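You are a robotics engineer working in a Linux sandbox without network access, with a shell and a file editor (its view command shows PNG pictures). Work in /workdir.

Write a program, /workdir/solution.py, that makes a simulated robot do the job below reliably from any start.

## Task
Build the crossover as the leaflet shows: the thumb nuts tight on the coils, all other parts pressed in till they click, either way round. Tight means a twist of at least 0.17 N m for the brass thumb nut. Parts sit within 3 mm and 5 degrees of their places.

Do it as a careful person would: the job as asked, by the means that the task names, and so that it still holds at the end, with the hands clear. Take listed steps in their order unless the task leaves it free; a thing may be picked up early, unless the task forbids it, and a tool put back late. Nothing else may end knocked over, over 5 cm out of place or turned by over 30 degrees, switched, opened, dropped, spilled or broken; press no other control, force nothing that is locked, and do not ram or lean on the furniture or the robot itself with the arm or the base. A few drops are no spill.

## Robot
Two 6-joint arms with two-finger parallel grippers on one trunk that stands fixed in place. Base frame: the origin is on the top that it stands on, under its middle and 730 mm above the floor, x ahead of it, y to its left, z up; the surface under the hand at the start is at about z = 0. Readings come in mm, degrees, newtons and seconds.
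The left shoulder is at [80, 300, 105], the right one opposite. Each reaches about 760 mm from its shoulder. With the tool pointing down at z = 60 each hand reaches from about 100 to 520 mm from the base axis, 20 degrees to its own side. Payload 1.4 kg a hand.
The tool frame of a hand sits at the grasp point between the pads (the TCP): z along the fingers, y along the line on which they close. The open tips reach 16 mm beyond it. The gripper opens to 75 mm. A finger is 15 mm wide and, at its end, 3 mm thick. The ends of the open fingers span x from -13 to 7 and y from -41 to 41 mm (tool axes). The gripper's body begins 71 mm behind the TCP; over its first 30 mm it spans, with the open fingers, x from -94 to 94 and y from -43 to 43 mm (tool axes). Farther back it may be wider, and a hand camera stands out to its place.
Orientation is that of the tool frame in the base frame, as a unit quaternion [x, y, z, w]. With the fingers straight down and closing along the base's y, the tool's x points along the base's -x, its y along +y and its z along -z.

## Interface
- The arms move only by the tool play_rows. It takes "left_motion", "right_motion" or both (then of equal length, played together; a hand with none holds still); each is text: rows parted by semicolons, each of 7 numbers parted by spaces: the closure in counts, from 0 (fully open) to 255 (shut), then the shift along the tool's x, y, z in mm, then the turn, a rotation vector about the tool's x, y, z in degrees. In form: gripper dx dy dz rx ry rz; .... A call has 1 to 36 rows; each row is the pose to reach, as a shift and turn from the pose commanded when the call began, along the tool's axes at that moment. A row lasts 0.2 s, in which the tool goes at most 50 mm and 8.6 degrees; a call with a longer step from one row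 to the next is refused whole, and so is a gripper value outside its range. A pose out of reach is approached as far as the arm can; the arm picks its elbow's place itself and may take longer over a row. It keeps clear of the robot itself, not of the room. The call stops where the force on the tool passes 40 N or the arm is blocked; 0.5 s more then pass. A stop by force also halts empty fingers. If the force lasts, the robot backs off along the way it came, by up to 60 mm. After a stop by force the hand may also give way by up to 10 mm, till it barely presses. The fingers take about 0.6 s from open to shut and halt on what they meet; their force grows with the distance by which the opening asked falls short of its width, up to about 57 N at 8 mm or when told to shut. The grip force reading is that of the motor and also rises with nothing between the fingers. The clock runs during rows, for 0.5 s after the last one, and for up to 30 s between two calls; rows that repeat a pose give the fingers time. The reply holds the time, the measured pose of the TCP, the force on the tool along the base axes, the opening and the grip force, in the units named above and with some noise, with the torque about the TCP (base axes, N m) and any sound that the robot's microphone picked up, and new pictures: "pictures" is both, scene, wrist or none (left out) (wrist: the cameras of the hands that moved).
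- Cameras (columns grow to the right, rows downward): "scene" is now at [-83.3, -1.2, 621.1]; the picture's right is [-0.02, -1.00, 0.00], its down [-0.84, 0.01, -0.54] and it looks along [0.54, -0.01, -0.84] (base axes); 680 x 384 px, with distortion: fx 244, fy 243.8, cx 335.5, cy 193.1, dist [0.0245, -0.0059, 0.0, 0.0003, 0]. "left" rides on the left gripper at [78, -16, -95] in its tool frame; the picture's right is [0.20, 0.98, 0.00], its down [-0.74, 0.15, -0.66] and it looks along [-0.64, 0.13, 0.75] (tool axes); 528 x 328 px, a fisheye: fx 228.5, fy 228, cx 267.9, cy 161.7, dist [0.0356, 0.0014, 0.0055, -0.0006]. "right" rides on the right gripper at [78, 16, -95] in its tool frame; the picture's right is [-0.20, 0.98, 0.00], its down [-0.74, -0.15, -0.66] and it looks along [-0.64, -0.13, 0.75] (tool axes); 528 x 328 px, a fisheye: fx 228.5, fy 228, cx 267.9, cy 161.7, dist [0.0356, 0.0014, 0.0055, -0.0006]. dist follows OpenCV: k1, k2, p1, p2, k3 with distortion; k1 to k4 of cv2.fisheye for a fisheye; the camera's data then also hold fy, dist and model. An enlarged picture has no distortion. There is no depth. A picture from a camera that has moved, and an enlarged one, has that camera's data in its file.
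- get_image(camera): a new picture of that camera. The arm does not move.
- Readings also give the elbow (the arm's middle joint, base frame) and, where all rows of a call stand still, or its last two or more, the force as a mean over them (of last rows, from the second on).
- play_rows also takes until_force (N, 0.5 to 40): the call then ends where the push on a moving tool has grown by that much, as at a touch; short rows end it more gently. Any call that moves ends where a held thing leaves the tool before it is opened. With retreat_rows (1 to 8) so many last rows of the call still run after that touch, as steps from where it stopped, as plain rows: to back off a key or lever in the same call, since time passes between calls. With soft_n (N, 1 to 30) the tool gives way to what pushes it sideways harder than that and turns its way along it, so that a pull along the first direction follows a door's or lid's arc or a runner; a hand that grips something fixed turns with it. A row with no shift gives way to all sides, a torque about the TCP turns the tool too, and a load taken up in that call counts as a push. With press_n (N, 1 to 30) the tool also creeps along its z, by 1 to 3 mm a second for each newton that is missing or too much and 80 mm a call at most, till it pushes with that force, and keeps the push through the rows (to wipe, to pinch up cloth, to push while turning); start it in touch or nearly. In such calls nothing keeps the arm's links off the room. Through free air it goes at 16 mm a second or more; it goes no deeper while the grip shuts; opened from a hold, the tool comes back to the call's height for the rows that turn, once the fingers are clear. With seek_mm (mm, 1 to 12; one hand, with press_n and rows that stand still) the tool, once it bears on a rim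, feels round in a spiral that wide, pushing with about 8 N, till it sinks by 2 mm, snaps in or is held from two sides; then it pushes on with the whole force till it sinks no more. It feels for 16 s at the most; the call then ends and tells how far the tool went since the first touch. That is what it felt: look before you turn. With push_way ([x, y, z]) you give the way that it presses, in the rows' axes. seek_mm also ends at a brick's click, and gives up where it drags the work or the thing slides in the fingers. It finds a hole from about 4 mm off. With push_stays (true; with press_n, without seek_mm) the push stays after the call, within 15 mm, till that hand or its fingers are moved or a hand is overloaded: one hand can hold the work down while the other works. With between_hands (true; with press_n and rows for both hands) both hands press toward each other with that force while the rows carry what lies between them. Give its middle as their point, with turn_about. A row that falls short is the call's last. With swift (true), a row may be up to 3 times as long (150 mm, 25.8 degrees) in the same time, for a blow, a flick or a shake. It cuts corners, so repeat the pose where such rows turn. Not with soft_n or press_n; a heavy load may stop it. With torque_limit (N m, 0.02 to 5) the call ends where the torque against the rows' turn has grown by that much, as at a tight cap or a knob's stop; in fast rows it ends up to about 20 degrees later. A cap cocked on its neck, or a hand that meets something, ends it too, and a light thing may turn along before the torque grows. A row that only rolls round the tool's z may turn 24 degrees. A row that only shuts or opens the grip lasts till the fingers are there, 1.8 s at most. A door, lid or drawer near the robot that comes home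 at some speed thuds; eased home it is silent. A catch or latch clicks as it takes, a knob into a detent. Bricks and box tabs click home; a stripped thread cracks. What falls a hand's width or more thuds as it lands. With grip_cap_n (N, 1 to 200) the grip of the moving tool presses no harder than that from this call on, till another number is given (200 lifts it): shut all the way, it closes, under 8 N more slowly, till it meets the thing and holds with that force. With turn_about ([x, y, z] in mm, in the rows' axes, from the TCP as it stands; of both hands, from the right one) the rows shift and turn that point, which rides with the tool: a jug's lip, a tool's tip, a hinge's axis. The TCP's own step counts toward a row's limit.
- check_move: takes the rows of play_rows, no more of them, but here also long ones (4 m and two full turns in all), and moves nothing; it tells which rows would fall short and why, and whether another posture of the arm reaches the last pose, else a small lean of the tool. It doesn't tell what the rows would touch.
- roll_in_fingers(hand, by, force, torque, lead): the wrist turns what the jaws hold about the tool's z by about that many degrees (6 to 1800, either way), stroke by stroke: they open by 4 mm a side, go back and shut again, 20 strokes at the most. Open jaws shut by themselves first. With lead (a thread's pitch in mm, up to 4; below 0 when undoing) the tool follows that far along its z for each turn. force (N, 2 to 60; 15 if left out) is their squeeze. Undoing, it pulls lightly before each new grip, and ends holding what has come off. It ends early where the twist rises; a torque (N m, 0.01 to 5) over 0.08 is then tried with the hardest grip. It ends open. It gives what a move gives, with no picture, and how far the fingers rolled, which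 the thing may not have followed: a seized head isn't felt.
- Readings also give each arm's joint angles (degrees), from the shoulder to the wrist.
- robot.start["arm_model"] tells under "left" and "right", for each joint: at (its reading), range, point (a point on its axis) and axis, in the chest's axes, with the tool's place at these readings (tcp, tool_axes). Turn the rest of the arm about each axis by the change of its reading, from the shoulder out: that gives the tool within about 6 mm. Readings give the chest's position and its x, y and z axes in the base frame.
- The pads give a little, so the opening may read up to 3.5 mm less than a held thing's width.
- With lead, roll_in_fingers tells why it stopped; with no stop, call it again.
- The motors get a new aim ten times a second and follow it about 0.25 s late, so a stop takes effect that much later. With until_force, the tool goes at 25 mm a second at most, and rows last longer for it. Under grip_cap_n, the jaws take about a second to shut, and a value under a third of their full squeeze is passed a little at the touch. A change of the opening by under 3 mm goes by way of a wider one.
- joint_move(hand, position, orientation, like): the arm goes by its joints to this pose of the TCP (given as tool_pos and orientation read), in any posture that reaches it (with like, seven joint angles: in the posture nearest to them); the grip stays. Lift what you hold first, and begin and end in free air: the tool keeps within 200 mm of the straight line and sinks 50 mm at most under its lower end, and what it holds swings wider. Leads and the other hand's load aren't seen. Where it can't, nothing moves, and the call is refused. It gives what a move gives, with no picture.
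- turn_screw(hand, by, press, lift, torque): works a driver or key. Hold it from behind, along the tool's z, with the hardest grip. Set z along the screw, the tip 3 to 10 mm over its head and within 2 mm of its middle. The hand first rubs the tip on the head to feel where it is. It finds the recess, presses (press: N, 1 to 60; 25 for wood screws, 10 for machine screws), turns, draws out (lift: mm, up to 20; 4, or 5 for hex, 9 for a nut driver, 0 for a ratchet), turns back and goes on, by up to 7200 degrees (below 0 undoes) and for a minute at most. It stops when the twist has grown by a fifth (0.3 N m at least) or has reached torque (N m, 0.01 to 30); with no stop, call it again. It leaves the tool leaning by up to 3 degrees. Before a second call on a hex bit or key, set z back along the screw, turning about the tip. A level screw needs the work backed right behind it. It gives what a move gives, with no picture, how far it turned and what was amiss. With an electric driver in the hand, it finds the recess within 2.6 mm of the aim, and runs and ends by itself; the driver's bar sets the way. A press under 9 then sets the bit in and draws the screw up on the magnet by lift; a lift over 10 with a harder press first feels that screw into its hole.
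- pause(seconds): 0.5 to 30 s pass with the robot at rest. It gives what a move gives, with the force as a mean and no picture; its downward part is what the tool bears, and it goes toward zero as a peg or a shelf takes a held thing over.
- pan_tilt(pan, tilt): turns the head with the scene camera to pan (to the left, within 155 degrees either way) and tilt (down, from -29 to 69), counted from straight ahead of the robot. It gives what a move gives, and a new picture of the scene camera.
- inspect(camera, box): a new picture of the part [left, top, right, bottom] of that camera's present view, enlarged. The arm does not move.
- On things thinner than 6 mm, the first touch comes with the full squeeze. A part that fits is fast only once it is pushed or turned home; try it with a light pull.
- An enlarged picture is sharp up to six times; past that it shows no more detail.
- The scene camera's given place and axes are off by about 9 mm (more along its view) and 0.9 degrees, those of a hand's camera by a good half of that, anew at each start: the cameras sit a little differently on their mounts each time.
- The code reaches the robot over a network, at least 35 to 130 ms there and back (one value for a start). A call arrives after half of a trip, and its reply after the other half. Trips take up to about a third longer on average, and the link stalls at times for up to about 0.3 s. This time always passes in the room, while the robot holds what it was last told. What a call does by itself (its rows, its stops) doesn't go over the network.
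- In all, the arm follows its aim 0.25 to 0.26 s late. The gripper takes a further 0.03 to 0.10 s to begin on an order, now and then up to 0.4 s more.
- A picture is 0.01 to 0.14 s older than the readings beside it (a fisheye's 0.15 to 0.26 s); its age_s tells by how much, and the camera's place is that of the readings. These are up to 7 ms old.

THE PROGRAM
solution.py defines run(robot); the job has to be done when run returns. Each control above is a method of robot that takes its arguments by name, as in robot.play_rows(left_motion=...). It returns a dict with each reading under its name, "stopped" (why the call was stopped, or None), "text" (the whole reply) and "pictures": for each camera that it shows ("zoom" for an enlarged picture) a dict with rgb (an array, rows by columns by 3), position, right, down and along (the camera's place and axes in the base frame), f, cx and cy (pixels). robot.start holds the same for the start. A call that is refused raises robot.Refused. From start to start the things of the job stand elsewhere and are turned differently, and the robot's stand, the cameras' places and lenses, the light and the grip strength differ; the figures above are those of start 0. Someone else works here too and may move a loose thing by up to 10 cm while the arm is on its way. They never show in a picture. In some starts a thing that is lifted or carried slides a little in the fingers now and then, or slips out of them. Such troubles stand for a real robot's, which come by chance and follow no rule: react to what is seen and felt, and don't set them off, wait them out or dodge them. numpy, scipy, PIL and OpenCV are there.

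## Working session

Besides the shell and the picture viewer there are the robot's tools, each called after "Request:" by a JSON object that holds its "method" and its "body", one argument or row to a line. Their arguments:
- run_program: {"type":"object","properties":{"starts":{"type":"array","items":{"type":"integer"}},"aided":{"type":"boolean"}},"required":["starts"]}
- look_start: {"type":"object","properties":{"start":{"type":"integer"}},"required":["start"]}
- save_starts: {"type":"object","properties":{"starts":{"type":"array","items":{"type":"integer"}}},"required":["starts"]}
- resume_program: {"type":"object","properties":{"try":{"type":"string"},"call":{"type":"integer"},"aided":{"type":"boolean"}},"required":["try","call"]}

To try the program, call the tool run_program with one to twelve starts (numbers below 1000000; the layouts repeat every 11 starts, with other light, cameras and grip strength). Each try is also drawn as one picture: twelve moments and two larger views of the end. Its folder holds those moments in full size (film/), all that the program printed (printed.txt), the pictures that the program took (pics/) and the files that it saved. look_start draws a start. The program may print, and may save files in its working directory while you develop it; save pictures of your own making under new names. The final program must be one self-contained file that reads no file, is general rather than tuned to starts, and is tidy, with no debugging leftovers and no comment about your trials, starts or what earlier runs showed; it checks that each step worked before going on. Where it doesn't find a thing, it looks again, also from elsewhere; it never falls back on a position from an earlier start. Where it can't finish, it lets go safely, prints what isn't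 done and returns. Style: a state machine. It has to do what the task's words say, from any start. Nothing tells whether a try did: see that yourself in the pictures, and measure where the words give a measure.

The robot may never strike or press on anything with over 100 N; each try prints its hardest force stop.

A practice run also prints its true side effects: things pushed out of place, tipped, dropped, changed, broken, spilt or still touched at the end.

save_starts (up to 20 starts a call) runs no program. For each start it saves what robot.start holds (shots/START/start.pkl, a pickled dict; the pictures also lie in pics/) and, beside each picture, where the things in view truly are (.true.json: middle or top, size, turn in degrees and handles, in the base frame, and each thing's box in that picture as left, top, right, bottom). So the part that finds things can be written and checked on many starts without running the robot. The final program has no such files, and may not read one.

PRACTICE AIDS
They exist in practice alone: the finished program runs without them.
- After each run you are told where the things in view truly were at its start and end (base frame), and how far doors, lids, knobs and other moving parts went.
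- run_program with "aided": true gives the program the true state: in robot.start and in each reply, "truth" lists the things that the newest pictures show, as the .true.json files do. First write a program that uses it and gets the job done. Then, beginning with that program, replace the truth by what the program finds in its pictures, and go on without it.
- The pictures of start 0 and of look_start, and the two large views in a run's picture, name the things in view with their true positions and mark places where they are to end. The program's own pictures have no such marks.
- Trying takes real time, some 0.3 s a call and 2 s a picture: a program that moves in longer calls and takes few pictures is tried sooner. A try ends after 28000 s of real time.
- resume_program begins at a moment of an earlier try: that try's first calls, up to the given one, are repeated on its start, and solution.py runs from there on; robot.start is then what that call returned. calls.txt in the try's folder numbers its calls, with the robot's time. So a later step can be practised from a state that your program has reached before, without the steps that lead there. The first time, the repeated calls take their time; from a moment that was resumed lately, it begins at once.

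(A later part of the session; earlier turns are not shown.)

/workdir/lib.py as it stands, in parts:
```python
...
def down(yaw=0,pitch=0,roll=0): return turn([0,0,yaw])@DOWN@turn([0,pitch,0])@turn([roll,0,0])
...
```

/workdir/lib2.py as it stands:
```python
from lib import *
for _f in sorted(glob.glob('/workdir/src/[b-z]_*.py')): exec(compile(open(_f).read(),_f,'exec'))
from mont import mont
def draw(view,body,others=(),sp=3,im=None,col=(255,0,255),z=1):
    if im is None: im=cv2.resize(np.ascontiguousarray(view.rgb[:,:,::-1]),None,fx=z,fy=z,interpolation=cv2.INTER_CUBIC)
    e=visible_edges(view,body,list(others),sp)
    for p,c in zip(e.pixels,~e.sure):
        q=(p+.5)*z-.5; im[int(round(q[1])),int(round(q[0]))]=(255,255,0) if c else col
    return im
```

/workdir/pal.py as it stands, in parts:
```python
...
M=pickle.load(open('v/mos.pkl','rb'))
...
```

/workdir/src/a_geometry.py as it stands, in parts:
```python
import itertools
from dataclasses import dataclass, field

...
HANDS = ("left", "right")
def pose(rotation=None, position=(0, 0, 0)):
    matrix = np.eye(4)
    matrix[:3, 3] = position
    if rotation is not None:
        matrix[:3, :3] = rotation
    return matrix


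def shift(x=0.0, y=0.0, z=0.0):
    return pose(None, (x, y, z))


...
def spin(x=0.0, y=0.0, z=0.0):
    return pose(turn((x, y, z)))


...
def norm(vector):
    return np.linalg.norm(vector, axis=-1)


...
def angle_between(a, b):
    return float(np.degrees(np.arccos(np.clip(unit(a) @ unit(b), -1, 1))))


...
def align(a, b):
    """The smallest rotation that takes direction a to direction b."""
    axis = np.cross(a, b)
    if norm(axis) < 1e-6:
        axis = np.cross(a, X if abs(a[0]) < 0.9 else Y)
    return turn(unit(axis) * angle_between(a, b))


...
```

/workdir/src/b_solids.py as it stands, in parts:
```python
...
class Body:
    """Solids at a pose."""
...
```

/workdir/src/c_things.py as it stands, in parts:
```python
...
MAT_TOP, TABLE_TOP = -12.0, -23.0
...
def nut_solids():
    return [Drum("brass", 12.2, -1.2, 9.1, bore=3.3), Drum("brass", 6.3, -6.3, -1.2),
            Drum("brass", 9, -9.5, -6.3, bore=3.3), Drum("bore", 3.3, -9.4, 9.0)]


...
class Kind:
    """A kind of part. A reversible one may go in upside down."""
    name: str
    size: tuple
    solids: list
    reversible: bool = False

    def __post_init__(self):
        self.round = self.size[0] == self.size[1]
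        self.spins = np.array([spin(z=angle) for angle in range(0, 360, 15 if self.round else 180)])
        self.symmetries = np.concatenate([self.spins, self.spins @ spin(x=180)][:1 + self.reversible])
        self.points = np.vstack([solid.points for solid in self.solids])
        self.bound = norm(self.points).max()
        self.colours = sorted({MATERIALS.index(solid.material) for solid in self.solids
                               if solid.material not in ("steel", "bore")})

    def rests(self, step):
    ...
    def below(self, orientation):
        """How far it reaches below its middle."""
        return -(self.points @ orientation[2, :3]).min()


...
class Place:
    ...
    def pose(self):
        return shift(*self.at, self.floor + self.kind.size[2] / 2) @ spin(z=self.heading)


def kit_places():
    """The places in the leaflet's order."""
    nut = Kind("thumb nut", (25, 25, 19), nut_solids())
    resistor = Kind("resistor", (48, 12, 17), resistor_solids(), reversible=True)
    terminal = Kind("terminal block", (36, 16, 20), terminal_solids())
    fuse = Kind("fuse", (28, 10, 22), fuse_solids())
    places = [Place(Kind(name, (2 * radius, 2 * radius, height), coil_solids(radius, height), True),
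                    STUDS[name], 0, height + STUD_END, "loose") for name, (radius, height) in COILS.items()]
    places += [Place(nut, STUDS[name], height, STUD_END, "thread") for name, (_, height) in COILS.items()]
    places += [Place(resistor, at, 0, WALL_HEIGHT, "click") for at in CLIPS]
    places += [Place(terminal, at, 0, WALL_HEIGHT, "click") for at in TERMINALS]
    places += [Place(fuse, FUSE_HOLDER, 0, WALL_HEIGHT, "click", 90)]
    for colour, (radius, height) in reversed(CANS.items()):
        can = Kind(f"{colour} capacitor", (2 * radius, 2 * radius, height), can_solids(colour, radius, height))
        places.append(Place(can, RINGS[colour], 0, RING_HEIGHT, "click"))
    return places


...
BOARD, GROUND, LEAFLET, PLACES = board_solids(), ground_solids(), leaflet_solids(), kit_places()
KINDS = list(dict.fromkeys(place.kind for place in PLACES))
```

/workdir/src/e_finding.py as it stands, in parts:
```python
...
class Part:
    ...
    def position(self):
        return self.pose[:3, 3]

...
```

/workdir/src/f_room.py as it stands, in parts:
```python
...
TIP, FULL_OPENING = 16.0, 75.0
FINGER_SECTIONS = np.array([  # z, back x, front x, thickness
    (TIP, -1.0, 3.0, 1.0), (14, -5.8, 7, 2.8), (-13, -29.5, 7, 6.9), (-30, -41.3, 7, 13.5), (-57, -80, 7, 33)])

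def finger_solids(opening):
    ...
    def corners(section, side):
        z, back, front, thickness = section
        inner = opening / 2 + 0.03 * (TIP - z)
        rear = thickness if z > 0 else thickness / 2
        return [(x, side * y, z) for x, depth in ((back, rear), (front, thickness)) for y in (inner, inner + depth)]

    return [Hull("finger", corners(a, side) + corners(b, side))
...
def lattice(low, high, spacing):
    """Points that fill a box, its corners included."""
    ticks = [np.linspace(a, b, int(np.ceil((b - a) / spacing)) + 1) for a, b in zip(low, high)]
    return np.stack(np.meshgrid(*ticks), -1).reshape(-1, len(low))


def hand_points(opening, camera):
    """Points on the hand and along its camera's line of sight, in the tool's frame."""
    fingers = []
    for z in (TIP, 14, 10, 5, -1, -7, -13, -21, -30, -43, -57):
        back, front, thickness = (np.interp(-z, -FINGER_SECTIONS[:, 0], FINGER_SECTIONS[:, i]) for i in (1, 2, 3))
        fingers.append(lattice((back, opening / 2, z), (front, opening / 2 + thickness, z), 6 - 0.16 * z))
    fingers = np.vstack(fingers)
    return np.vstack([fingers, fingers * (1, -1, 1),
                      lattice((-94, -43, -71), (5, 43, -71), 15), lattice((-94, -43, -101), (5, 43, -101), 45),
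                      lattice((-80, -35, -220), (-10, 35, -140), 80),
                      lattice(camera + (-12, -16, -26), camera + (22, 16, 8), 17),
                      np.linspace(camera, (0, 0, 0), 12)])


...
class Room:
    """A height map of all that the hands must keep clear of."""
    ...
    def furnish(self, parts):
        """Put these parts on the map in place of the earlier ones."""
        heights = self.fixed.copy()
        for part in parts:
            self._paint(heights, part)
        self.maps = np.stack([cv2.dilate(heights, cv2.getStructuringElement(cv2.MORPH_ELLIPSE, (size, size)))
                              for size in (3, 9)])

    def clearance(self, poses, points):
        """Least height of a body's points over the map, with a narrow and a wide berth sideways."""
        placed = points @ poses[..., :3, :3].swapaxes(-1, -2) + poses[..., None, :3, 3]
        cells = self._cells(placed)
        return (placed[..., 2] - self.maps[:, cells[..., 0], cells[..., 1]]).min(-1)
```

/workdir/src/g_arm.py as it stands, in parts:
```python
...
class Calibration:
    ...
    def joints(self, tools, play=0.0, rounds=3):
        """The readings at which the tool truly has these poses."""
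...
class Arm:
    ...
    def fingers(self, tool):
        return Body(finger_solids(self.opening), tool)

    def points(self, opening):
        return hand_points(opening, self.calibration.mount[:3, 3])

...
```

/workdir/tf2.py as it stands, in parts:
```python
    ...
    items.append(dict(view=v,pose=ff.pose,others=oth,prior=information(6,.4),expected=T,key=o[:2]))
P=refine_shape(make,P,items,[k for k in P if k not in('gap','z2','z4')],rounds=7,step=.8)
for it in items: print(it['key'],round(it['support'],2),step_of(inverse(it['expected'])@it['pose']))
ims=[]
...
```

```bash
cd /workdir; sed -i "s/step_of(inverse(it\['expected'\])@it\['pose'\]))/step_of(inverse(it['pose'])@it['view'].pose))/; s/rounds=7/rounds=3/" tf2.py; sed -i "s/^P=dict(.*/P=dict(z1=14.4,z2=0,z3=-12,z4=-30,b0=-1,b1=-4.7,b2=-19.6,b3=-29.4,b4=-44.4,f0=1.5,f2=6.5,f3=6.6,f4=6.8,t0=.6,t1=2.87,t2=5.2,t3=6.6,t4=13.2,lean=1.8,gap=0)/" tf2.py; python tf2.py
```

```text
0 0.633 1.12
1 0.634 0.3
2 0.646 0.24
{'z1': 15.48, 'z3': -11.01, 'b0': -1.39, 'b1': -4.68, 'b2': -19.95, 'b3': -28.59, 'b4': -43.72, 'f0': 2.25, 'f2': 7.03, 'f3': 7.12, 'f4': 7.82, 't0': 0.11, 't1': 2.78, 't2': 4.97, 't3': 6.42, 't4': 12.8, 'lean': 1.46}
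('005_start3', 'left') 0.75 [ 75.61 -15.26 -95.52 -34.44 -28.28  75.16]
('005_start3', 'left') 0.64 [ 75.86 -15.92 -95.5  -34.71 -28.28  74.98]
('005_start3', 'left') 0.66 [ 75.69 -16.69 -95.27 -34.91 -28.12  74.7 ]
('005_start3', 'left') 0.57 [ 75.49 -17.27 -95.43 -34.97 -27.88  74.58]
('005_start3', 'left') 0.56 [ 75.67 -15.25 -95.89 -34.33 -28.26  75.17]
('005_start3', 'left') 0.62 [ 75.54 -15.11 -96.13 -34.19 -28.32  75.07]
('005_start3', 'left') 0.64 [ 75.73 -15.68 -96.23 -34.41 -28.24  74.96]
('005_start3', 'right') 0.76 [ 83.17  14.77 -91.98 -29.51 -36.41  96.56]
('005_start3', 'right') 0.74 [ 83.41  14.41 -92.26 -29.65 -36.29  96.49]
('005_start3', 'right') 0.66 [ 83.29  14.59 -92.37 -29.66 -36.29  96.62]
('005_start3', 'right') 0.67 [ 83.23  14.7  -92.56 -29.54 -36.25  96.66]
('005_start3', 'right') 0.7 [ 83.13  16.03 -91.85 -29.28 -36.93  96.71]
('005_start3', 'right') 0.68 [ 83.38  14.71 -92.25 -29.56 -36.48  96.47]
('005_start3', 'right') 0.38 [ 83.08  15.19 -92.19 -29.42 -36.59  96.58]
('005_start3', 'right') 0.84 [ 83.31  15.35 -91.99 -29.52 -36.64  96.74]
('005_start9', 'left') 0.66 [ 79.3  -16.48 -95.2  -33.73 -28.29  74.84]
('005_start9', 'left') 0.5 [ 76.07 -12.98 -87.59 -31.73 -29.59  74.91]
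('005_start9', 'left') 0.54 [ 79.5  -15.81 -95.02 -33.68 -28.43  75.09]
('005_start9', 'left') 0.55 [ 79.14 -16.78 -95.22 -33.91 -27.94  75.1 ]
('005_start9', 'left') 0.7 [ 79.25 -16.47 -94.94 -33.81 -28.29  74.89]
('005_start9', 'left') 0.68 [ 79.06 -17.26 -95.   -34.1  -27.9   74.95]
('005_start9', 'left') 0.61 [ 79.11 -16.5  -95.64 -33.51 -28.21  74.8 ]
('005_start9', 'right') 0.58 [ 68.6   16.76 -92.88 -29.3  -35.58  96.82]
('005_start9', 'right') 0.67 [ 69.09  17.74 -92.26 -29.6  -36.24  97.15]
('005_start9', 'right') 0.64 [ 68.89  16.37 -91.84 -29.49 -35.78  96.54]
('005_start9', 'right') 0.72 [ 68.75  16.36 -92.33 -29.49 -35.61  96.73]
('005_start9', 'right') 0.66 [ 68.85  16.52 -92.6  -29.6  -35.67  96.78]
('005_start9', 'right') 0.71 [ 68.8   16.14 -92.37 -29.48 -35.51  96.59]
('005_start9', 'right') 0.64 [ 68.82  16.67 -92.63 -29.59 -35.73  96.87]
```

View /workdir/v/m.png

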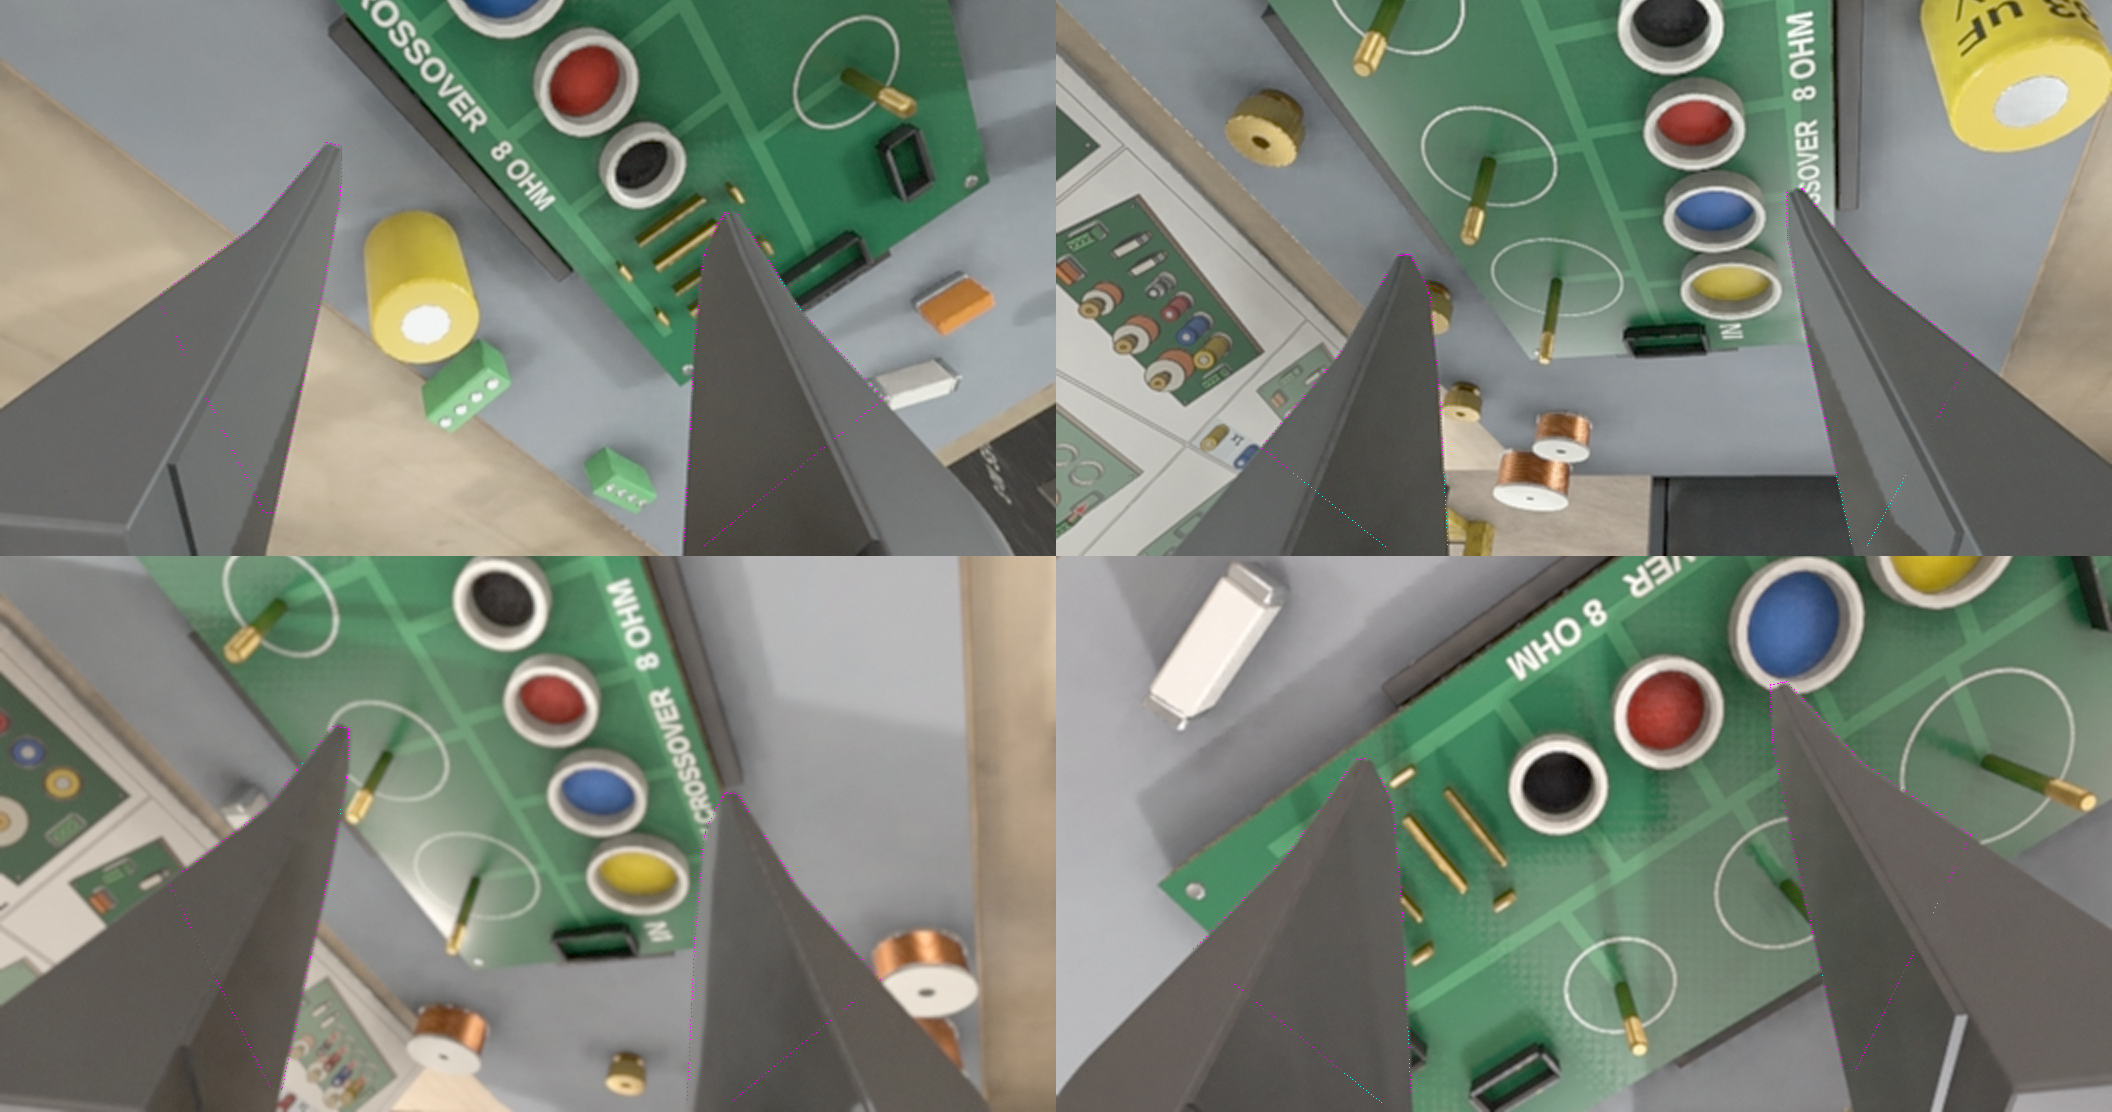

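```bash
cd /workdir; python - <<'E'
s=open('/workdir/src/f_room.py').read()
s=s.replace('''    (TIP, -1.0, 3.0, 1.0), (14, -5.8, 7, 2.8), (-13, -29.5, 7, 6.9), (-30, -41.3, 7, 13.5), (-57, -80, 7, 33)])''',
'''    (TIP, -1.4, 2.2, 0.3), (15, -4.7, 7, 2.8), (0, -19.9, 7, 5), (-11, -28.6, 7, 6.4), (-60, -67.5, 7, 23)])''')
s=s.replace('''        inner = opening / 2 + 0.03 * (TIP - z)
        rear = thickness if z > 0 else thickness / 2
        return [(x, side * y, z) for x, depth in ((back, rear), (front, thickness)) for y in (inner, inner + depth)]
''','''        inner = opening / 2 + 0.036 * (TIP - z)
        return [(x, side * y, z) for x, depth in ((back, min(thickness, 2)), (front, thickness))
                for y in (inner, inner + depth)]
''')
s=s.replace('''    for z in (TIP, 14, 10, 5, -1, -7, -13, -21, -30, -43, -57):
        back, front, thickness = (np.interp(-z, -FINGER_SECTIONS[:, 0], FINGER_SECTIONS[:, i]) for i in (1, 2, 3))
        fingers.append(lattice((back, opening / 2, z), (front, opening / 2 + thickness, z), 6 - 0.16 * z))
''','''    for z in (TIP, 14.5, 10, 5, -1, -7, -13, -21, -31, -44, -58):
        back, front, thickness = (np.interp(-z, -FINGER_SECTIONS[:, 0], FINGER_SECTIONS[:, i]) for i in (1, 2, 3))
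        outer = opening / 2 + 0.036 * (TIP - z) + thickness
        fingers.append(lattice((back, opening / 2, z), (front, outer, z), 6.5 - 0.16 * z))
''')
open('/workdir/src/f_room.py','w').write(s)
E
cat > src/h_planner.py <<'E'


# ----------------------------------------------------------------------------
# Planning grasps. A part that no single grasp takes from where it lies to its
# place is put down on the mat on the way, turned as needed, for a new grasp.
# ----------------------------------------------------------------------------

@dataclass
class Move:
    """One carry: who grasps the part how, and the pose that it is taken to."""
    arm: Arm
    tool: np.ndarray
    width: float
    target: np.ndarray
    final: bool
    cost: float


class Planner:
    PITCH_STEP = 7.5
    PITCHES = np.arange(-180, 180, PITCH_STEP)
    DEPTHS = np.array([4.5, 3, 1.5, 0, -2])  # of the fingertips beyond the part's middle
    DEPTH_COSTS = np.array([0, 0.1, 0.25, 0.5, 1.5])
    TIPPING_COSTS = {0: 0.0, 1: 0.8, -1: 0.8, 2: 2.5, -2: 2.5}  # for letting go so many pitch steps off level
    REGRASP_COST = 5.0
    WIDE, NARROW = 15.0, 6.0  # what the fingers open beyond a part's width to take it and to leave it
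    LIFT = 50.0
    SPOTS = [(x, y) for x, ys in ((-126, (-55, 20, -130, 100, -210)), (-40, (230, -230)), (60, (230, -230)),
                                  (126, (-55, 40, -150)), (-100, (300, -300))) for y in ys]

    def __init__(self, arms, room):
        self.arms, self.room = arms, room

    @staticmethod
    def widths(kind):
        return [kind.size[1]] if kind.round else [kind.size[1], kind.size[0]]

    @classmethod
    @functools.cache
    def grasps(cls, kind):
        """Tool poses in the part's frame, by closing axis, pitch and depth."""
        return np.array([[[shift(z=kind.handle) @ spin(z=heading) @ spin(y=180 + pitch) @ shift(z=depth - TIP)
                           for depth in cls.DEPTHS] for pitch in cls.PITCHES]
                         for heading in (0, 90)[:len(cls.widths(kind))]])

    def rate(self, arm, tools, opening, lift, exact=False, least=2.0):
        """The cost of having the hand at each of these poses and lifting it from there; infinite where it can't.

        Exact work asks for an upright hand and a steep view.
        """
        costs = np.full(tools.shape[:-2], np.inf)
        sight = -tools[..., 2, :3] @ arm.calibration.mount[:3, 2]
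        chosen = (tools[..., 2, 2] < -0.6) & (sight > (0.42 if exact else 0.12))
        tools = tools[chosen]
        margin = np.minimum(arm.margin(tools), arm.margin(shift(z=lift) @ tools))
        wrists = (tools @ (-40, 0, -140, 1))[:, :2]
        for other in self.arms:
            if other is not arm:
                margin[norm(wrists - other.calibration.tool(other.PARK)[:2, 3]) < 205] = -1
        tight, roomy = np.full((2, len(tools)), -1.0)
        reachable = margin > 4
        tight[reachable], roomy[reachable] = self.room.clearance(tools[reachable], arm.points(min(opening, FULL_OPENING)))
        tilt, slant, lean = np.degrees([np.arccos(np.minimum(-tools[:, 2, 2], 1)), np.arccos(np.minimum(sight[chosen], 1)),
                                        np.arcsin(np.clip(tools[:, 2, 1], -1, 1))])
        cost = ((tilt / (19 if exact else 32)) ** 2 + (np.maximum(slant - 48, 0) / 16) ** 2 + (lean / 20) ** 2
                + (np.maximum(14 - margin, 0) / 10) ** 2 + np.clip(4 - tight, 0, 2) / 3 + np.clip(3 - roomy, 0, 9) / 6)
        costs[chosen] = np.where(tight >= least, cost, np.inf)
        return costs

    def options(self, kind, matrix, spare, lift, exact=False, stay=0.0):
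        """For a part at a pose, the best tool pose and its cost by arm, closing axis, pitch and depth.

        stay weighs how far the arm would have to go from where it is.
        """
        tools = matrix @ kind.symmetries[:, None, None, None] @ self.grasps(kind)
        costs = np.array([np.stack([self.rate(arm, tools[:, axis], width + spare, lift, exact)
                                    for axis, width in enumerate(self.widths(kind))], 1) for arm in self.arms])
        if stay:
            for arm, cost in zip(self.arms, costs):
                finite = np.isfinite(cost)
                way = np.abs(arm.calibration.joints(tools[finite], rounds=0) - arm.joints).max(-1)
                cost[finite] += stay * np.minimum(np.nan_to_num(way, nan=180) / 30, 1 + 0.5 * arm.parked)
        best = costs.argmin(1)
        return tools[(best, *np.indices(best.shape)[1:])], costs.min(1)

    def rests(self, kind, others):
        """Poses on free spots of the mat in which a part can be put down."""
        spots = [spot for spot in self.SPOTS
                 if all(norm(other.position[:2] - spot) > kind.bound + other.kind.bound + 12 for other in others)]
        return [shift(*spot, MAT_TOP + kind.below(rest)) @ rest for spot in spots[:9] for rest in kind.rests(30)]

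    def plan(self, part, places, others, stay, banned=()):
        """The next move that takes a part towards one of these places, and that place."""
        kind = part.kind
        tools, taking = self.options(kind, part.pose, self.WIDE, self.LIFT, stay=stay)
        taking = taking + self.DEPTH_COSTS + np.arange(taking.shape[1])[:, None, None] * 1.2
        for arm, tool in banned:
            taking[self.arms.index(arm)] += 3 * (np.abs(tools[self.arms.index(arm)] - tool)[..., :3, :3].max((-1, -2)) < 0.3)
        goals = np.array([self.options(kind, place.pose, self.NARROW, place.hover, True)[1] for place in places])
        finishing = goals.min(0)
        onward, rests = finishing, []
        if (taking + finishing).min() > self.REGRASP_COST:
            rests = self.rests(kind, others)
            level = np.array([self.options(kind, rest, self.WIDE, self.LIFT)[1] for rest in rests])
            leaving = np.array([np.roll(level, -steps, axis=3) + cost for steps, cost in self.TIPPING_COSTS.items()])
            for _ in range(3):
                ahead = (level + self.DEPTH_COSTS + onward).reshape(len(rests), -1).min(1)
                detours = leaving + self.REGRASP_COST + ahead[:, None, None, None, None]
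                onward = np.minimum(finishing, detours.min((0, 1)))
        total = taking + onward
        grasp = np.unravel_index(total.argmin(), total.shape)
        if not np.isfinite(total[grasp]):
            return None, None
        arm, axis, pitch, depth = grasp
        place = places[goals[(slice(None), *grasp)].argmin()]
        move = Move(self.arms[arm], tools[grasp], self.widths(kind)[axis], place.pose, True, total[grasp])
        if onward[grasp] < finishing[grasp]:
            tipping, rest = np.unravel_index(detours[(..., *grasp)].argmin(), detours.shape[:2])
            pitch = (pitch + list(self.TIPPING_COSTS)[tipping]) % len(self.PITCHES)
            tool = self.options(kind, rests[rest], self.WIDE, self.LIFT)[0][arm, axis, pitch, depth]
            target = tool @ inverse(move.tool) @ part.pose
            move.target, move.final = shift(z=MAT_TOP + kind.below(target) - target[2, 3]) @ target, False
        return move, place
E
python - <<'E'
s=open('/workdir/src/a_geometry.py').read()
s=s.replace("import itertools\nfrom dataclasses import dataclass, field","import functools\nimport itertools\nfrom dataclasses import dataclass")
open('/workdir/src/a_geometry.py','w').write(s)
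s=open('/workdir/src/c_things.py').read()
s=s.replace('''    """A kind of part. A reversible one may go in upside down."""''','''    """A kind of part. A reversible one may go in upside down; handle is the height at which it is held."""''')
s=s.replace('''    reversible: bool = False

''','''    reversible: bool = False
    handle: float = 0.0

''')
s=s.replace('''nut_solids())
    resistor''','''nut_solids(), handle=4.0)
    resistor''')
s=s.replace('''@ spin(z=self.heading)
''','''@ spin(z=self.heading)

    @property
    def hover(self):
        """How far above its place a part is carried."""
        return self.depth + 14
''')
open('/workdir/src/c_things.py','w').write(s)
E
cat > tplan.py <<'E'
from pal import *
class R: pass
robot=R(); robot.start=pickle.load(open('runs/020_start15/log.pkl','rb'))[0][2]
arms=[Arm(robot,h) for h in HANDS]
for a in arms: a.calibration.base=shift(-357,-65,-23); a.parked=True; a.joints=a.PARK
rng=np.random.default_rng(int(os.environ.get('SEED',0)))
if 'SEED' in os.environ:
    for a in arms: a.calibration.values[0]=rng.normal(0,2,6)
for K in [int(a) for a in sys.argv[1:]] or list(M):
    d=M[K]; t0=time.time(); room=Room([Body(BOARD,np.eye(4)),Body(GROUND,np.eye(4)),Body(LEAFLET,d['leaflet'])]); print('== layout',K-11,'room',round(time.time()-t0,1))
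    loose=[Part(next(k for k in KINDS if k.name==n),P) for n,P in d['parts']]; placed=[]; todo=list(PLACES); pl=Planner(arms,room); out=[]; t0=time.time()
    while todo:
        kind=todo[0].kind; places=[p for p in todo if p.kind is kind]; best=None
        for part in [p for p in loose if p.kind is kind]:
            others=[p for p in loose+placed if p is not part]; room.furnish(others)
            m,place=pl.plan(part,places,others,0.3)
            if m and (best is None or m.cost<best[0].cost): best=(m,place,part)
        if best is None: out.append(f'FAIL {kind.name} '+str([p.position for p in loose if p.kind is kind])); todo.pop(0); continue
        m,place,part=best
        if m.cost>3.5 or not m.final: out.append(f"{kind.name} {part.position.round()} t{kind.tilt(part.pose):.0f} {m.arm.hand} w{m.width} tilt{angle_between(m.tool[:3,2],-Z):.0f} cost {m.cost:.1f} -> {'goal' if m.final else ''} {m.target[:2,3].round()} t{kind.tilt(m.target):.0f}")
        if m.final: loose.remove(part); todo.remove(place); placed.append(Part(kind,place.pose))
        else:
            T=m.target; ax=np.abs(T[2,:3]).argmax(); T=pose(align(T[:3,ax]*np.sign(T[2,ax]),Z)@T[:3,:3],T[:3,3]); T[2,3]=MAT_TOP+kind.below(T); part.pose=T
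            if len(out)>30: break
    print('\n'.join('   '+o for o in out)); print('   time',round(time.time()-t0,1))
E
python tplan.py 11 12 13 14 15 16 > v/o1.txt 2>&1 & python tplan.py 17 18 19 20 21 > v/o2.txt 2>&1; wait; cat v/o1.txt v/o2.txt
```

```text
== layout 0 room 1.8
   large coil [ 83. 275.   4.] t1 left w58 tilt15 cost 3.8 -> goal [40. 85.] t0
   thumb nut [127.  55.  -2.] t90 left w25 tilt15 cost 18.7 ->  [-126.  100.] t90
   thumb nut [-126.  100.    0.] t90 left w25 tilt30 cost 12.8 ->  [-127. -130.] t7
   thumb nut [-177.  -40.  -13.] t176 right w25 tilt34 cost 27.7 ->  [-126. -210.] t98
   thumb nut [-126. -210.    0.] t90 right w25 tilt38 cost 13.0 -> goal [ 40. -60.] t0
   blue capacitor [ 201. -327.   -2.] t1 right w29.0 tilt22 cost 4.0 -> goal [-37.  47.] t0
   yellow capacitor [ 122. -163.   10.] t1 right w34 tilt7 cost 5.7 ->  [-126.  -55.] t0
   time 102.8
== layout 1 room 0.9
   large coil [127. 151.   2.] t1 left w58 tilt15 cost 3.8 -> goal [40. 85.] t0
   medium coil [198. 261. -15.] t15 left w48 tilt16 cost 11.2 ->  [-126.   20.] t7
   small coil [-183.   66.  -11.] t25 left w38 tilt12 cost 3.6 -> goal [ 40. -60.] t0
   resistor [113. -81.  -7.] t2 right w48 tilt15 cost 4.7 -> goal [ -40. -105.] t0
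   terminal block [-109. -336.    1.] t1 right w16 tilt1 cost 6.0 ->  [-126.  -55.] t0
   fuse [ 167. -332.   -6.] t4 right w28 tilt17 cost 3.6 -> goal [  48. -112.] t0
   FAIL black capacitor []
   blue capacitor [ 153. -392.   -2.] t0 right w29.0 tilt45 cost 8.7 -> goal [-37.  47.] t0
   yellow capacitor [ -18. -341.   12.] t1 right w34 tilt1 cost 5.5 ->  [-126.  -55.] t0
   time 45.5
== layout 2 room 1.0
   large coil [198. 279.  -6.] t10 left w58 tilt41 cost 9.1 -> goal [40. 85.] t0
   medium coil [-179.  243.   -5.] t18 left w48 tilt17 cost 6.5 -> goal [40.  8.] t0
   thumb nut [-116.  362.   -3.] t2 left w25 tilt31 cost 5.4 -> goal [40.  8.] t0
   thumb nut [ 56. 241.   1.] t90 left w25 tilt0 cost 18.0 ->  [-126.   20.] t90
   thumb nut [-126.   20.    0.] t90 left w25 tilt38 cost 13.0 -> goal [ 40. -60.] t0
   fuse [122. -54.  -8.] t4 left w10 tilt18 cost 5.0 -> goal [  48. -112.] t0
   FAIL black capacitor []
   yellow capacitor [ 117. -178.   26.] t1 right w34 tilt8 cost 5.9 ->  [-126.  -55.] t0
   time 65.0
== layout 3 room 0.6
   large coil [148. 337.   2.] t0 left w58 tilt15 cost 3.8 -> goal [40. 85.] t0
   thumb nut [115. -24.  -2.] t90 left w25 tilt15 cost 19.2 ->  [-126. -130.] t90
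   thumb nut [-126. -130.    0.] t90 right w25 tilt38 cost 13.0 -> goal [ 40. -60.] t0
   time 30.0
== layout 4 room 0.9
   large coil [-48. 262.   4.] t1 left w58 tilt15 cost 3.8 -> goal [40. 85.] t0
   medium coil [190. 337. -15.] t21 left w48 tilt17 cost 12.8 ->  [-126.   20.] t8
   FAIL thumb nut [array([-31.12, 366.6 ,  -3.2 ])]
   FAIL resistor [array([-100.55,  -44.85,  -15.54])]
   FAIL resistor [array([-100.55,  -44.85,  -15.54])]
   fuse [ 130. -103.   -6.] t4 right w10 tilt21 cost 4.8 -> goal [  48. -112.] t0
   yellow capacitor [ 196. -343.    1.] t1 right w34 tilt14 cost 6.8 ->  [-126.   20.] t0
   time 51.8
== layout 5 room 1.2
   large coil [-26. 223.   3.] t2 left w58 tilt14 cost 3.7 -> goal [40. 85.] t0
   thumb nut [-120.  107.   -3.] t179 left w25 tilt29 cost 26.3 ->  [-126.  100.] t105
   thumb nut [-126.  100.    0.] t90 right w25 tilt38 cost 13.1 -> goal [ 40. -60.] t0
   resistor [ 160. -147.  -10.] t90 right w48 tilt22 cost 25.5 ->  [-126.  -55.] t83
   resistor [-126.  -55.   -6.] t90 left w48 tilt30 cost 15.7 ->  [-126. -210.] t15
   fuse [  92. -300.   -2.] t4 right w10 tilt19 cost 5.8 -> goal [  48. -112.] t0
   FAIL black capacitor []
   yellow capacitor [ -29. -259.   11.] t1 left w34 tilt30 cost 4.8 -> goal [-37.  95.] t0
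   time 76.1
== layout 6 room 1.8
   large coil [-163.  176.    5.] t0 left w58 tilt15 cost 3.7 -> goal [40. 85.] t0
   medium coil [ 95. 331.   2.] t1 left w48 tilt15 cost 3.6 -> goal [40.  8.] t0
   thumb nut [-114.   11.   -1.] t89 left w25 tilt1 cost 17.8 ->  [-126.   20.] t90
   thumb nut [-126.   20.    0.] t90 left w25 tilt30 cost 12.8 ->  [-127. -130.] t7
   thumb nut [-199.   23.  -14.] t177 right w25 tilt27 cost 25.6 ->  [-126. -210.] t105
   thumb nut [-126. -210.    0.] t90 left w25 tilt38 cost 13.0 -> goal [ 40. -60.] t0
   resistor [ 192. -238.  -15.] t4 right w48 tilt20 cost 7.1 -> goal [ -40. -105.] t0
   terminal block [-217. -285.  -11.] t1 right w36 tilt1 cost 3.7 -> goal [   0. -139.] t0
   terminal block [ -67. -394.   -4.] t175 right w16 tilt30 cost 25.7 ->  [-126. -130.] t105
   terminal block [-126. -130.    6.] t90 left w16 tilt30 cost 13.3 ->  [-126.  100.] t15
   FAIL black capacitor []
   blue capacitor [ 214. -329.   -3.] t1 right w29.0 tilt22 cost 4.0 -> goal [-37.  47.] t0
   yellow capacitor [  87. -320.   11.] t1 right w34 tilt1 cost 5.5 ->  [-126.  -55.] t0
   time 166.2
== layout 7 room 0.9
   large coil [ 24. 349.   2.] t1 left w58 tilt30 cost 5.3 -> goal [40. 85.] t0
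   thumb nut [210. 258. -14.] t179 left w25 tilt30 cost 26.8 ->  [-126.  100.] t105
   thumb nut [-126.  100.    0.] t90 right w25 tilt38 cost 14.5 -> goal [ 40. -60.] t0
   FAIL fuse [array([-182.95, -260.06,  -17.63])]
   FAIL black capacitor []
   yellow capacitor [ 121. -131.   11.] t1 right w34 tilt9 cost 6.2 ->  [-126.  -55.] t0
   time 53.7
== layout 8 room 0.8
   large coil [184. 293.  -5.] t14 left w58 tilt16 cost 11.5 ->  [-126.   20.] t7
   large coil [-126.   20.    3.] t0 left w58 tilt15 cost 3.8 -> goal [40. 85.] t0
   small coil [-76. 360.  -1.] t2 left w38 tilt31 cost 6.9 -> goal [ 40. -60.] t0
   thumb nut [ 81. 359.  -2.] t0 left w25 tilt30 cost 3.9 -> goal [40.  8.] t0
   thumb nut [-189.   80.  -13.] t177 right w25 tilt27 cost 25.4 ->  [ -40. -230.] t105
   thumb nut [ -40. -230.    0.] t90 left w25 tilt38 cost 13.0 -> goal [ 40. -60.] t0
   FAIL resistor []
   FAIL fuse []
   yellow capacitor [  57. -385.   17.] t3 right w34 tilt3 cost 5.5 ->  [-126.  -55.] t0
   time 49.3
== layout 9 room 0.9
   large coil [-123.  260.    4.] t1 left w58 tilt16 cost 3.7 -> goal [40. 85.] t0
   thumb nut [-24. 303.  -1.] t90 left w25 tilt17 cost 19.2 ->  [-126.   20.] t90
   thumb nut [-126.   20.    0.] t90 left w25 tilt38 cost 13.0 -> goal [ 40. -60.] t0
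   resistor [137.  33.  -5.] t5 left w48 tilt14 cost 4.4 -> goal [ -40. -105.] t0
   terminal block [ 160. -322.    1.] t1 right w16 tilt8 cost 6.4 ->  [-126.  -55.] t0
   FAIL black capacitor []
   red capacitor [-193.  -39.  -11.] t89 left w24 tilt1 cost 16.9 ->  [-126.  -55.] t90
   red capacitor [-126.  -55.    0.] t90 left w24 tilt30 cost 11.9 ->  [-126.  100.] t7
   yellow capacitor [ 123. -390.    0.] t1 right w34 tilt1 cost 5.5 ->  [-126.  -55.] t0
   time 62.7
== layout 10 room 0.8
   large coil [-142.  302.    3.] t1 left w58 tilt16 cost 3.8 -> goal [40. 85.] t0
   thumb nut [-50. 235.  -2.] t91 left w25 tilt1 cost 18.0 ->  [-126.   20.] t90
   thumb nut [-126.   20.    0.] t90 left w25 tilt38 cost 13.0 -> goal [ 40. -60.] t0
   resistor [-213. -303.  -15.] t3 right w12 tilt36 cost 9.8 ->  [-126. -210.] t0
   terminal block [-141. -398.  -10.] t92 right w36 tilt14 cost 22.3 ->  [-126.  -55.] t90
   terminal block [-126.  -55.   -4.] t90 left w36 tilt30 cost 14.8 ->  [-126. -210.] t15
   FAIL black capacitor []
   red capacitor [ -64. -406.  -10.] t90 right w24 tilt0 cost 16.9 ->  [-126.  -55.] t90
   red capacitor [-126.  -55.    0.] t90 left w24 tilt30 cost 11.9 ->  [-126.  100.] t7
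   blue capacitor [ 187. -281.   -8.] t89 right w29.0 tilt22 cost 18.6 ->  [-126.  -55.] t90
   blue capacitor [-126.  -55.    3.] t90 left w29.0 tilt30 cost 11.8 ->  [-126.  100.] t7
   time 140.8
```

```bash
cd /workdir; (OMP_NUM_THREADS=1 python tdet.py > v/o1.txt 2>&1 &) ; OMP_NUM_THREADS=1 python -m cProfile -s tottime tplan.py 14 | head -40; sleep 150; cat v/o1.txt; env | grep -i thread; nproc
```

```text
== layout 3 room 0.8
   large coil [148. 337.   2.] t0 left w58 tilt15 cost 3.8 -> goal [40. 85.] t0
   thumb nut [115. -24.  -2.] t90 left w25 tilt15 cost 19.2 ->  [-126. -130.] t90
   thumb nut [-126. -130.    0.] t90 right w25 tilt38 cost 13.0 -> goal [ 40. -60.] t0
   time 44.7
         4306344 function calls (4288540 primitive calls) in 47.344 seconds

   Ordered by: internal time

   ncalls  tottime  percall  cumtime  percall filename:lineno(function)
     1158    8.242    0.007   17.789    0.015 f_room.py:87(clearance)
    28522    6.394    0.000    6.394    0.000 {method 'reduce' of 'numpy.ufunc' objects}
     4632    4.979    0.001    5.058    0.001 a_geometry.py:163(_links)
     3474    4.883    0.001   11.268    0.003 a_geometry.py:174(levers)
     2202    2.393    0.001    4.209    0.002 f_room.py:65(_cells)
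     2364    1.886    0.001    3.218    0.001 a_geometry.py:132(_angles)
     1158    1.605    0.001   42.544    0.037 h_planner.py:46(rate)
     8172    1.409    0.000    1.442    0.000 _methods.py:98(_clip)
    55580    1.184    0.000    1.698    0.000 function_base.py:26(linspace)
    54198    0.821    0.000    1.116    0.000 _stride_tricks_impl.py:340(_broadcast_to)
     2358    0.639    0.000   15.885    0.007 g_arm.py:39(joints)
     5846    0.638    0.000    1.496    0.000 numeric.py:1556(cross)
    76402    0.632    0.000    0.632    0.000 {method 'astype' of 'numpy.ndarray' objects}
    18414    0.628    0.000    4.726    0.000 f_room.py:24(lattice)
    24406    0.592    0.000    0.646    0.000 shape_base.py:380(stack)
      561    0.454    0.001   43.451    0.077 h_planner.py:70(options)
     3474    0.434    0.000   11.703    0.003 g_arm.py:28(_bend)
    18414    0.376    0.000    2.052    0.000 _function_base_impl.py:5134(meshgrid)
     5918    0.316    0.000    0.501    0.000 _index_tricks_impl.py:344(__getitem__)
    14607    0.288    0.000    0.288    0.000 {Rodrigues}
     1044    0.276    0.000    1.148    0.001 b_solids.py:101(cast)
    35296    0.261    0.000    0.368    0.000 numeric.py:1420(normalize_axis_tuple)
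      240    0.260    0.001    0.422    0.002 b_solids.py:20(hit)
     5767    0.223    0.000    0.422    0.000 _linalg.py:557(inv)
    50952    0.220    0.000    0.543    0.000 f_room.py:34(<genexpr>)
     2316    0.204    0.000    0.794    0.000 a_geometry.py:157(margin)
    27756    0.200    0.000    0.265    0.000 _twodim_base_impl.py:176(eye)
     1158    0.192    0.000    5.420    0.005 f_room.py:30(hand_points)
    17638    0.191    0.000    0.651    0.000 numeric.py:1482(moveaxis)
   135272    0.189    0.000    0.189    0.000 {method 'reshape' of 'numpy.ndarray' objects}
== 11 leaf 0.87 [204.79 -58.29] time 1.0 12.4 15 min sup/col 0.73 0.47
   tried 18 false [('large c', 0.62, 0.22), ('medium ', 0.46, 0.03), ('large c', 0.24, -0.24)]
   fuse [195.0, -229.0, 22.0] [ 0.2 -1.2  1.2] tilt 0 8 dyaw -2 sup 0.87 col 1.0
== 12 leaf 0.88 [208.73 -13.74] time 1.1 10.0 15 min sup/col 0.62 0.54
   tried 16 false [('medium ', 0.44, 0.28)]
   fuse [518.0, -264.0, 22.0] [ 1.9 -1.4  1.1] tilt 0 7 dyaw -1 sup 0.74 col 0.83
== 13 leaf 0.8 [200.25 -12.45] time 0.8 9.0 15 min sup/col 0.67 0.6
   tried 18 false [('medium ', 0.49, 0.08), ('large c', 0.46, 0.1), ('large c', 0.19, -0.47)]
   resistor [158.0, -103.0, 9.0] [1.9 0.2 6.3] tilt 0 17 dyaw 1 sup 0.83 col 0.89
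== 14 leaf 0.94 [202.82  47.07] time 0.8 8.7 15 min sup/col 0.7 0.82
   tried 17 false [('medium ', 0.69, 0.11), ('large c', 0.37, 0.14)]
== 15 leaf 0.76 [198.29 -48.76] time 0.7 7.9 15 min sup/col 0.64 0.64
   tried 16 false [('medium ', 0.42, 0.18)]
   terminal block [169.0, -11.0, 10.0] [1.5 1.2 1.8] tilt 0 12 dyaw 0 sup 0.85 col 0.78
== 16 leaf 0.89 [203.71 -43.9 ] time 0.7 9.3 15 min sup/col 0.69 0.71
   tried 15 false []
   fuse [447.0, -233.0, 22.0] [ 3.1 -1.9 -0.3] tilt 0 1 dyaw 1 sup 0.87 col 0.93
== 17 leaf 0.94 [194.62  36.88] time 1.0 10.9 15 min sup/col 0.66 0.57
   tried 24 false [('resisto', 0.47, 0.74), ('medium ', 0.69, 0.15), ('resisto', 0.43, 0.6)]
   resistor [547.0, -172.0, 9.0] [ 0.6 -0.5  0.5] tilt 180 2 dyaw 0 sup 0.67 col 0.57
   fuse [197.0, -239.0, 22.0] [ 0.4 -1.4  1.3] tilt 0 8 dyaw -1 sup 0.89 col 0.99
== 18 leaf 0.77 [203.79 -15.7 ] time 0.7 10.7 15 min sup/col 0.68 0.34
   tried 24 false [('black c', 0.41, 0.99), ('black c', 0.39, 0.97), ('black c', 0.38, 0.94)]
== 19 leaf 0.85 [204.17   8.41] time 0.9 9.7 15 min sup/col 0.64 0.58
   tried 25 false [('large c', 0.61, 0.24), ('resisto', 0.4, 0.54), ('resisto', 0.22, 0.37)]
   resistor [568.0, -192.0, 9.0] [ 1.5 -0.6 -0.8] tilt 0 1 dyaw 2 sup 0.66 col 0.58
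   fuse [549.0, -265.0, 5.0] [ 1.8 -1.2 -0.3] tilt 90 90 dyaw 0 sup 0.66 col 0.59
== 20 leaf 0.95 [193.04  69.25] time 0.6 6.9 15 min sup/col 0.69 0.75
   tried 18 false [('large c', 0.66, 0.33), ('medium ', 0.39, 0.11), ('large c', 0.29, -0.17)]
== 21 leaf 0.91 [192.84 -25.14] time 0.6 6.7 15 min sup/col 0.7 0.74
   tried 16 false [('medium ', 0.75, 0.18)]
   resistor [187.0, -53.0, 18.0] [-0.3 -0.3 -2.8] tilt 25 12 dyaw -1 sup 0.96 col 0.97
2
```

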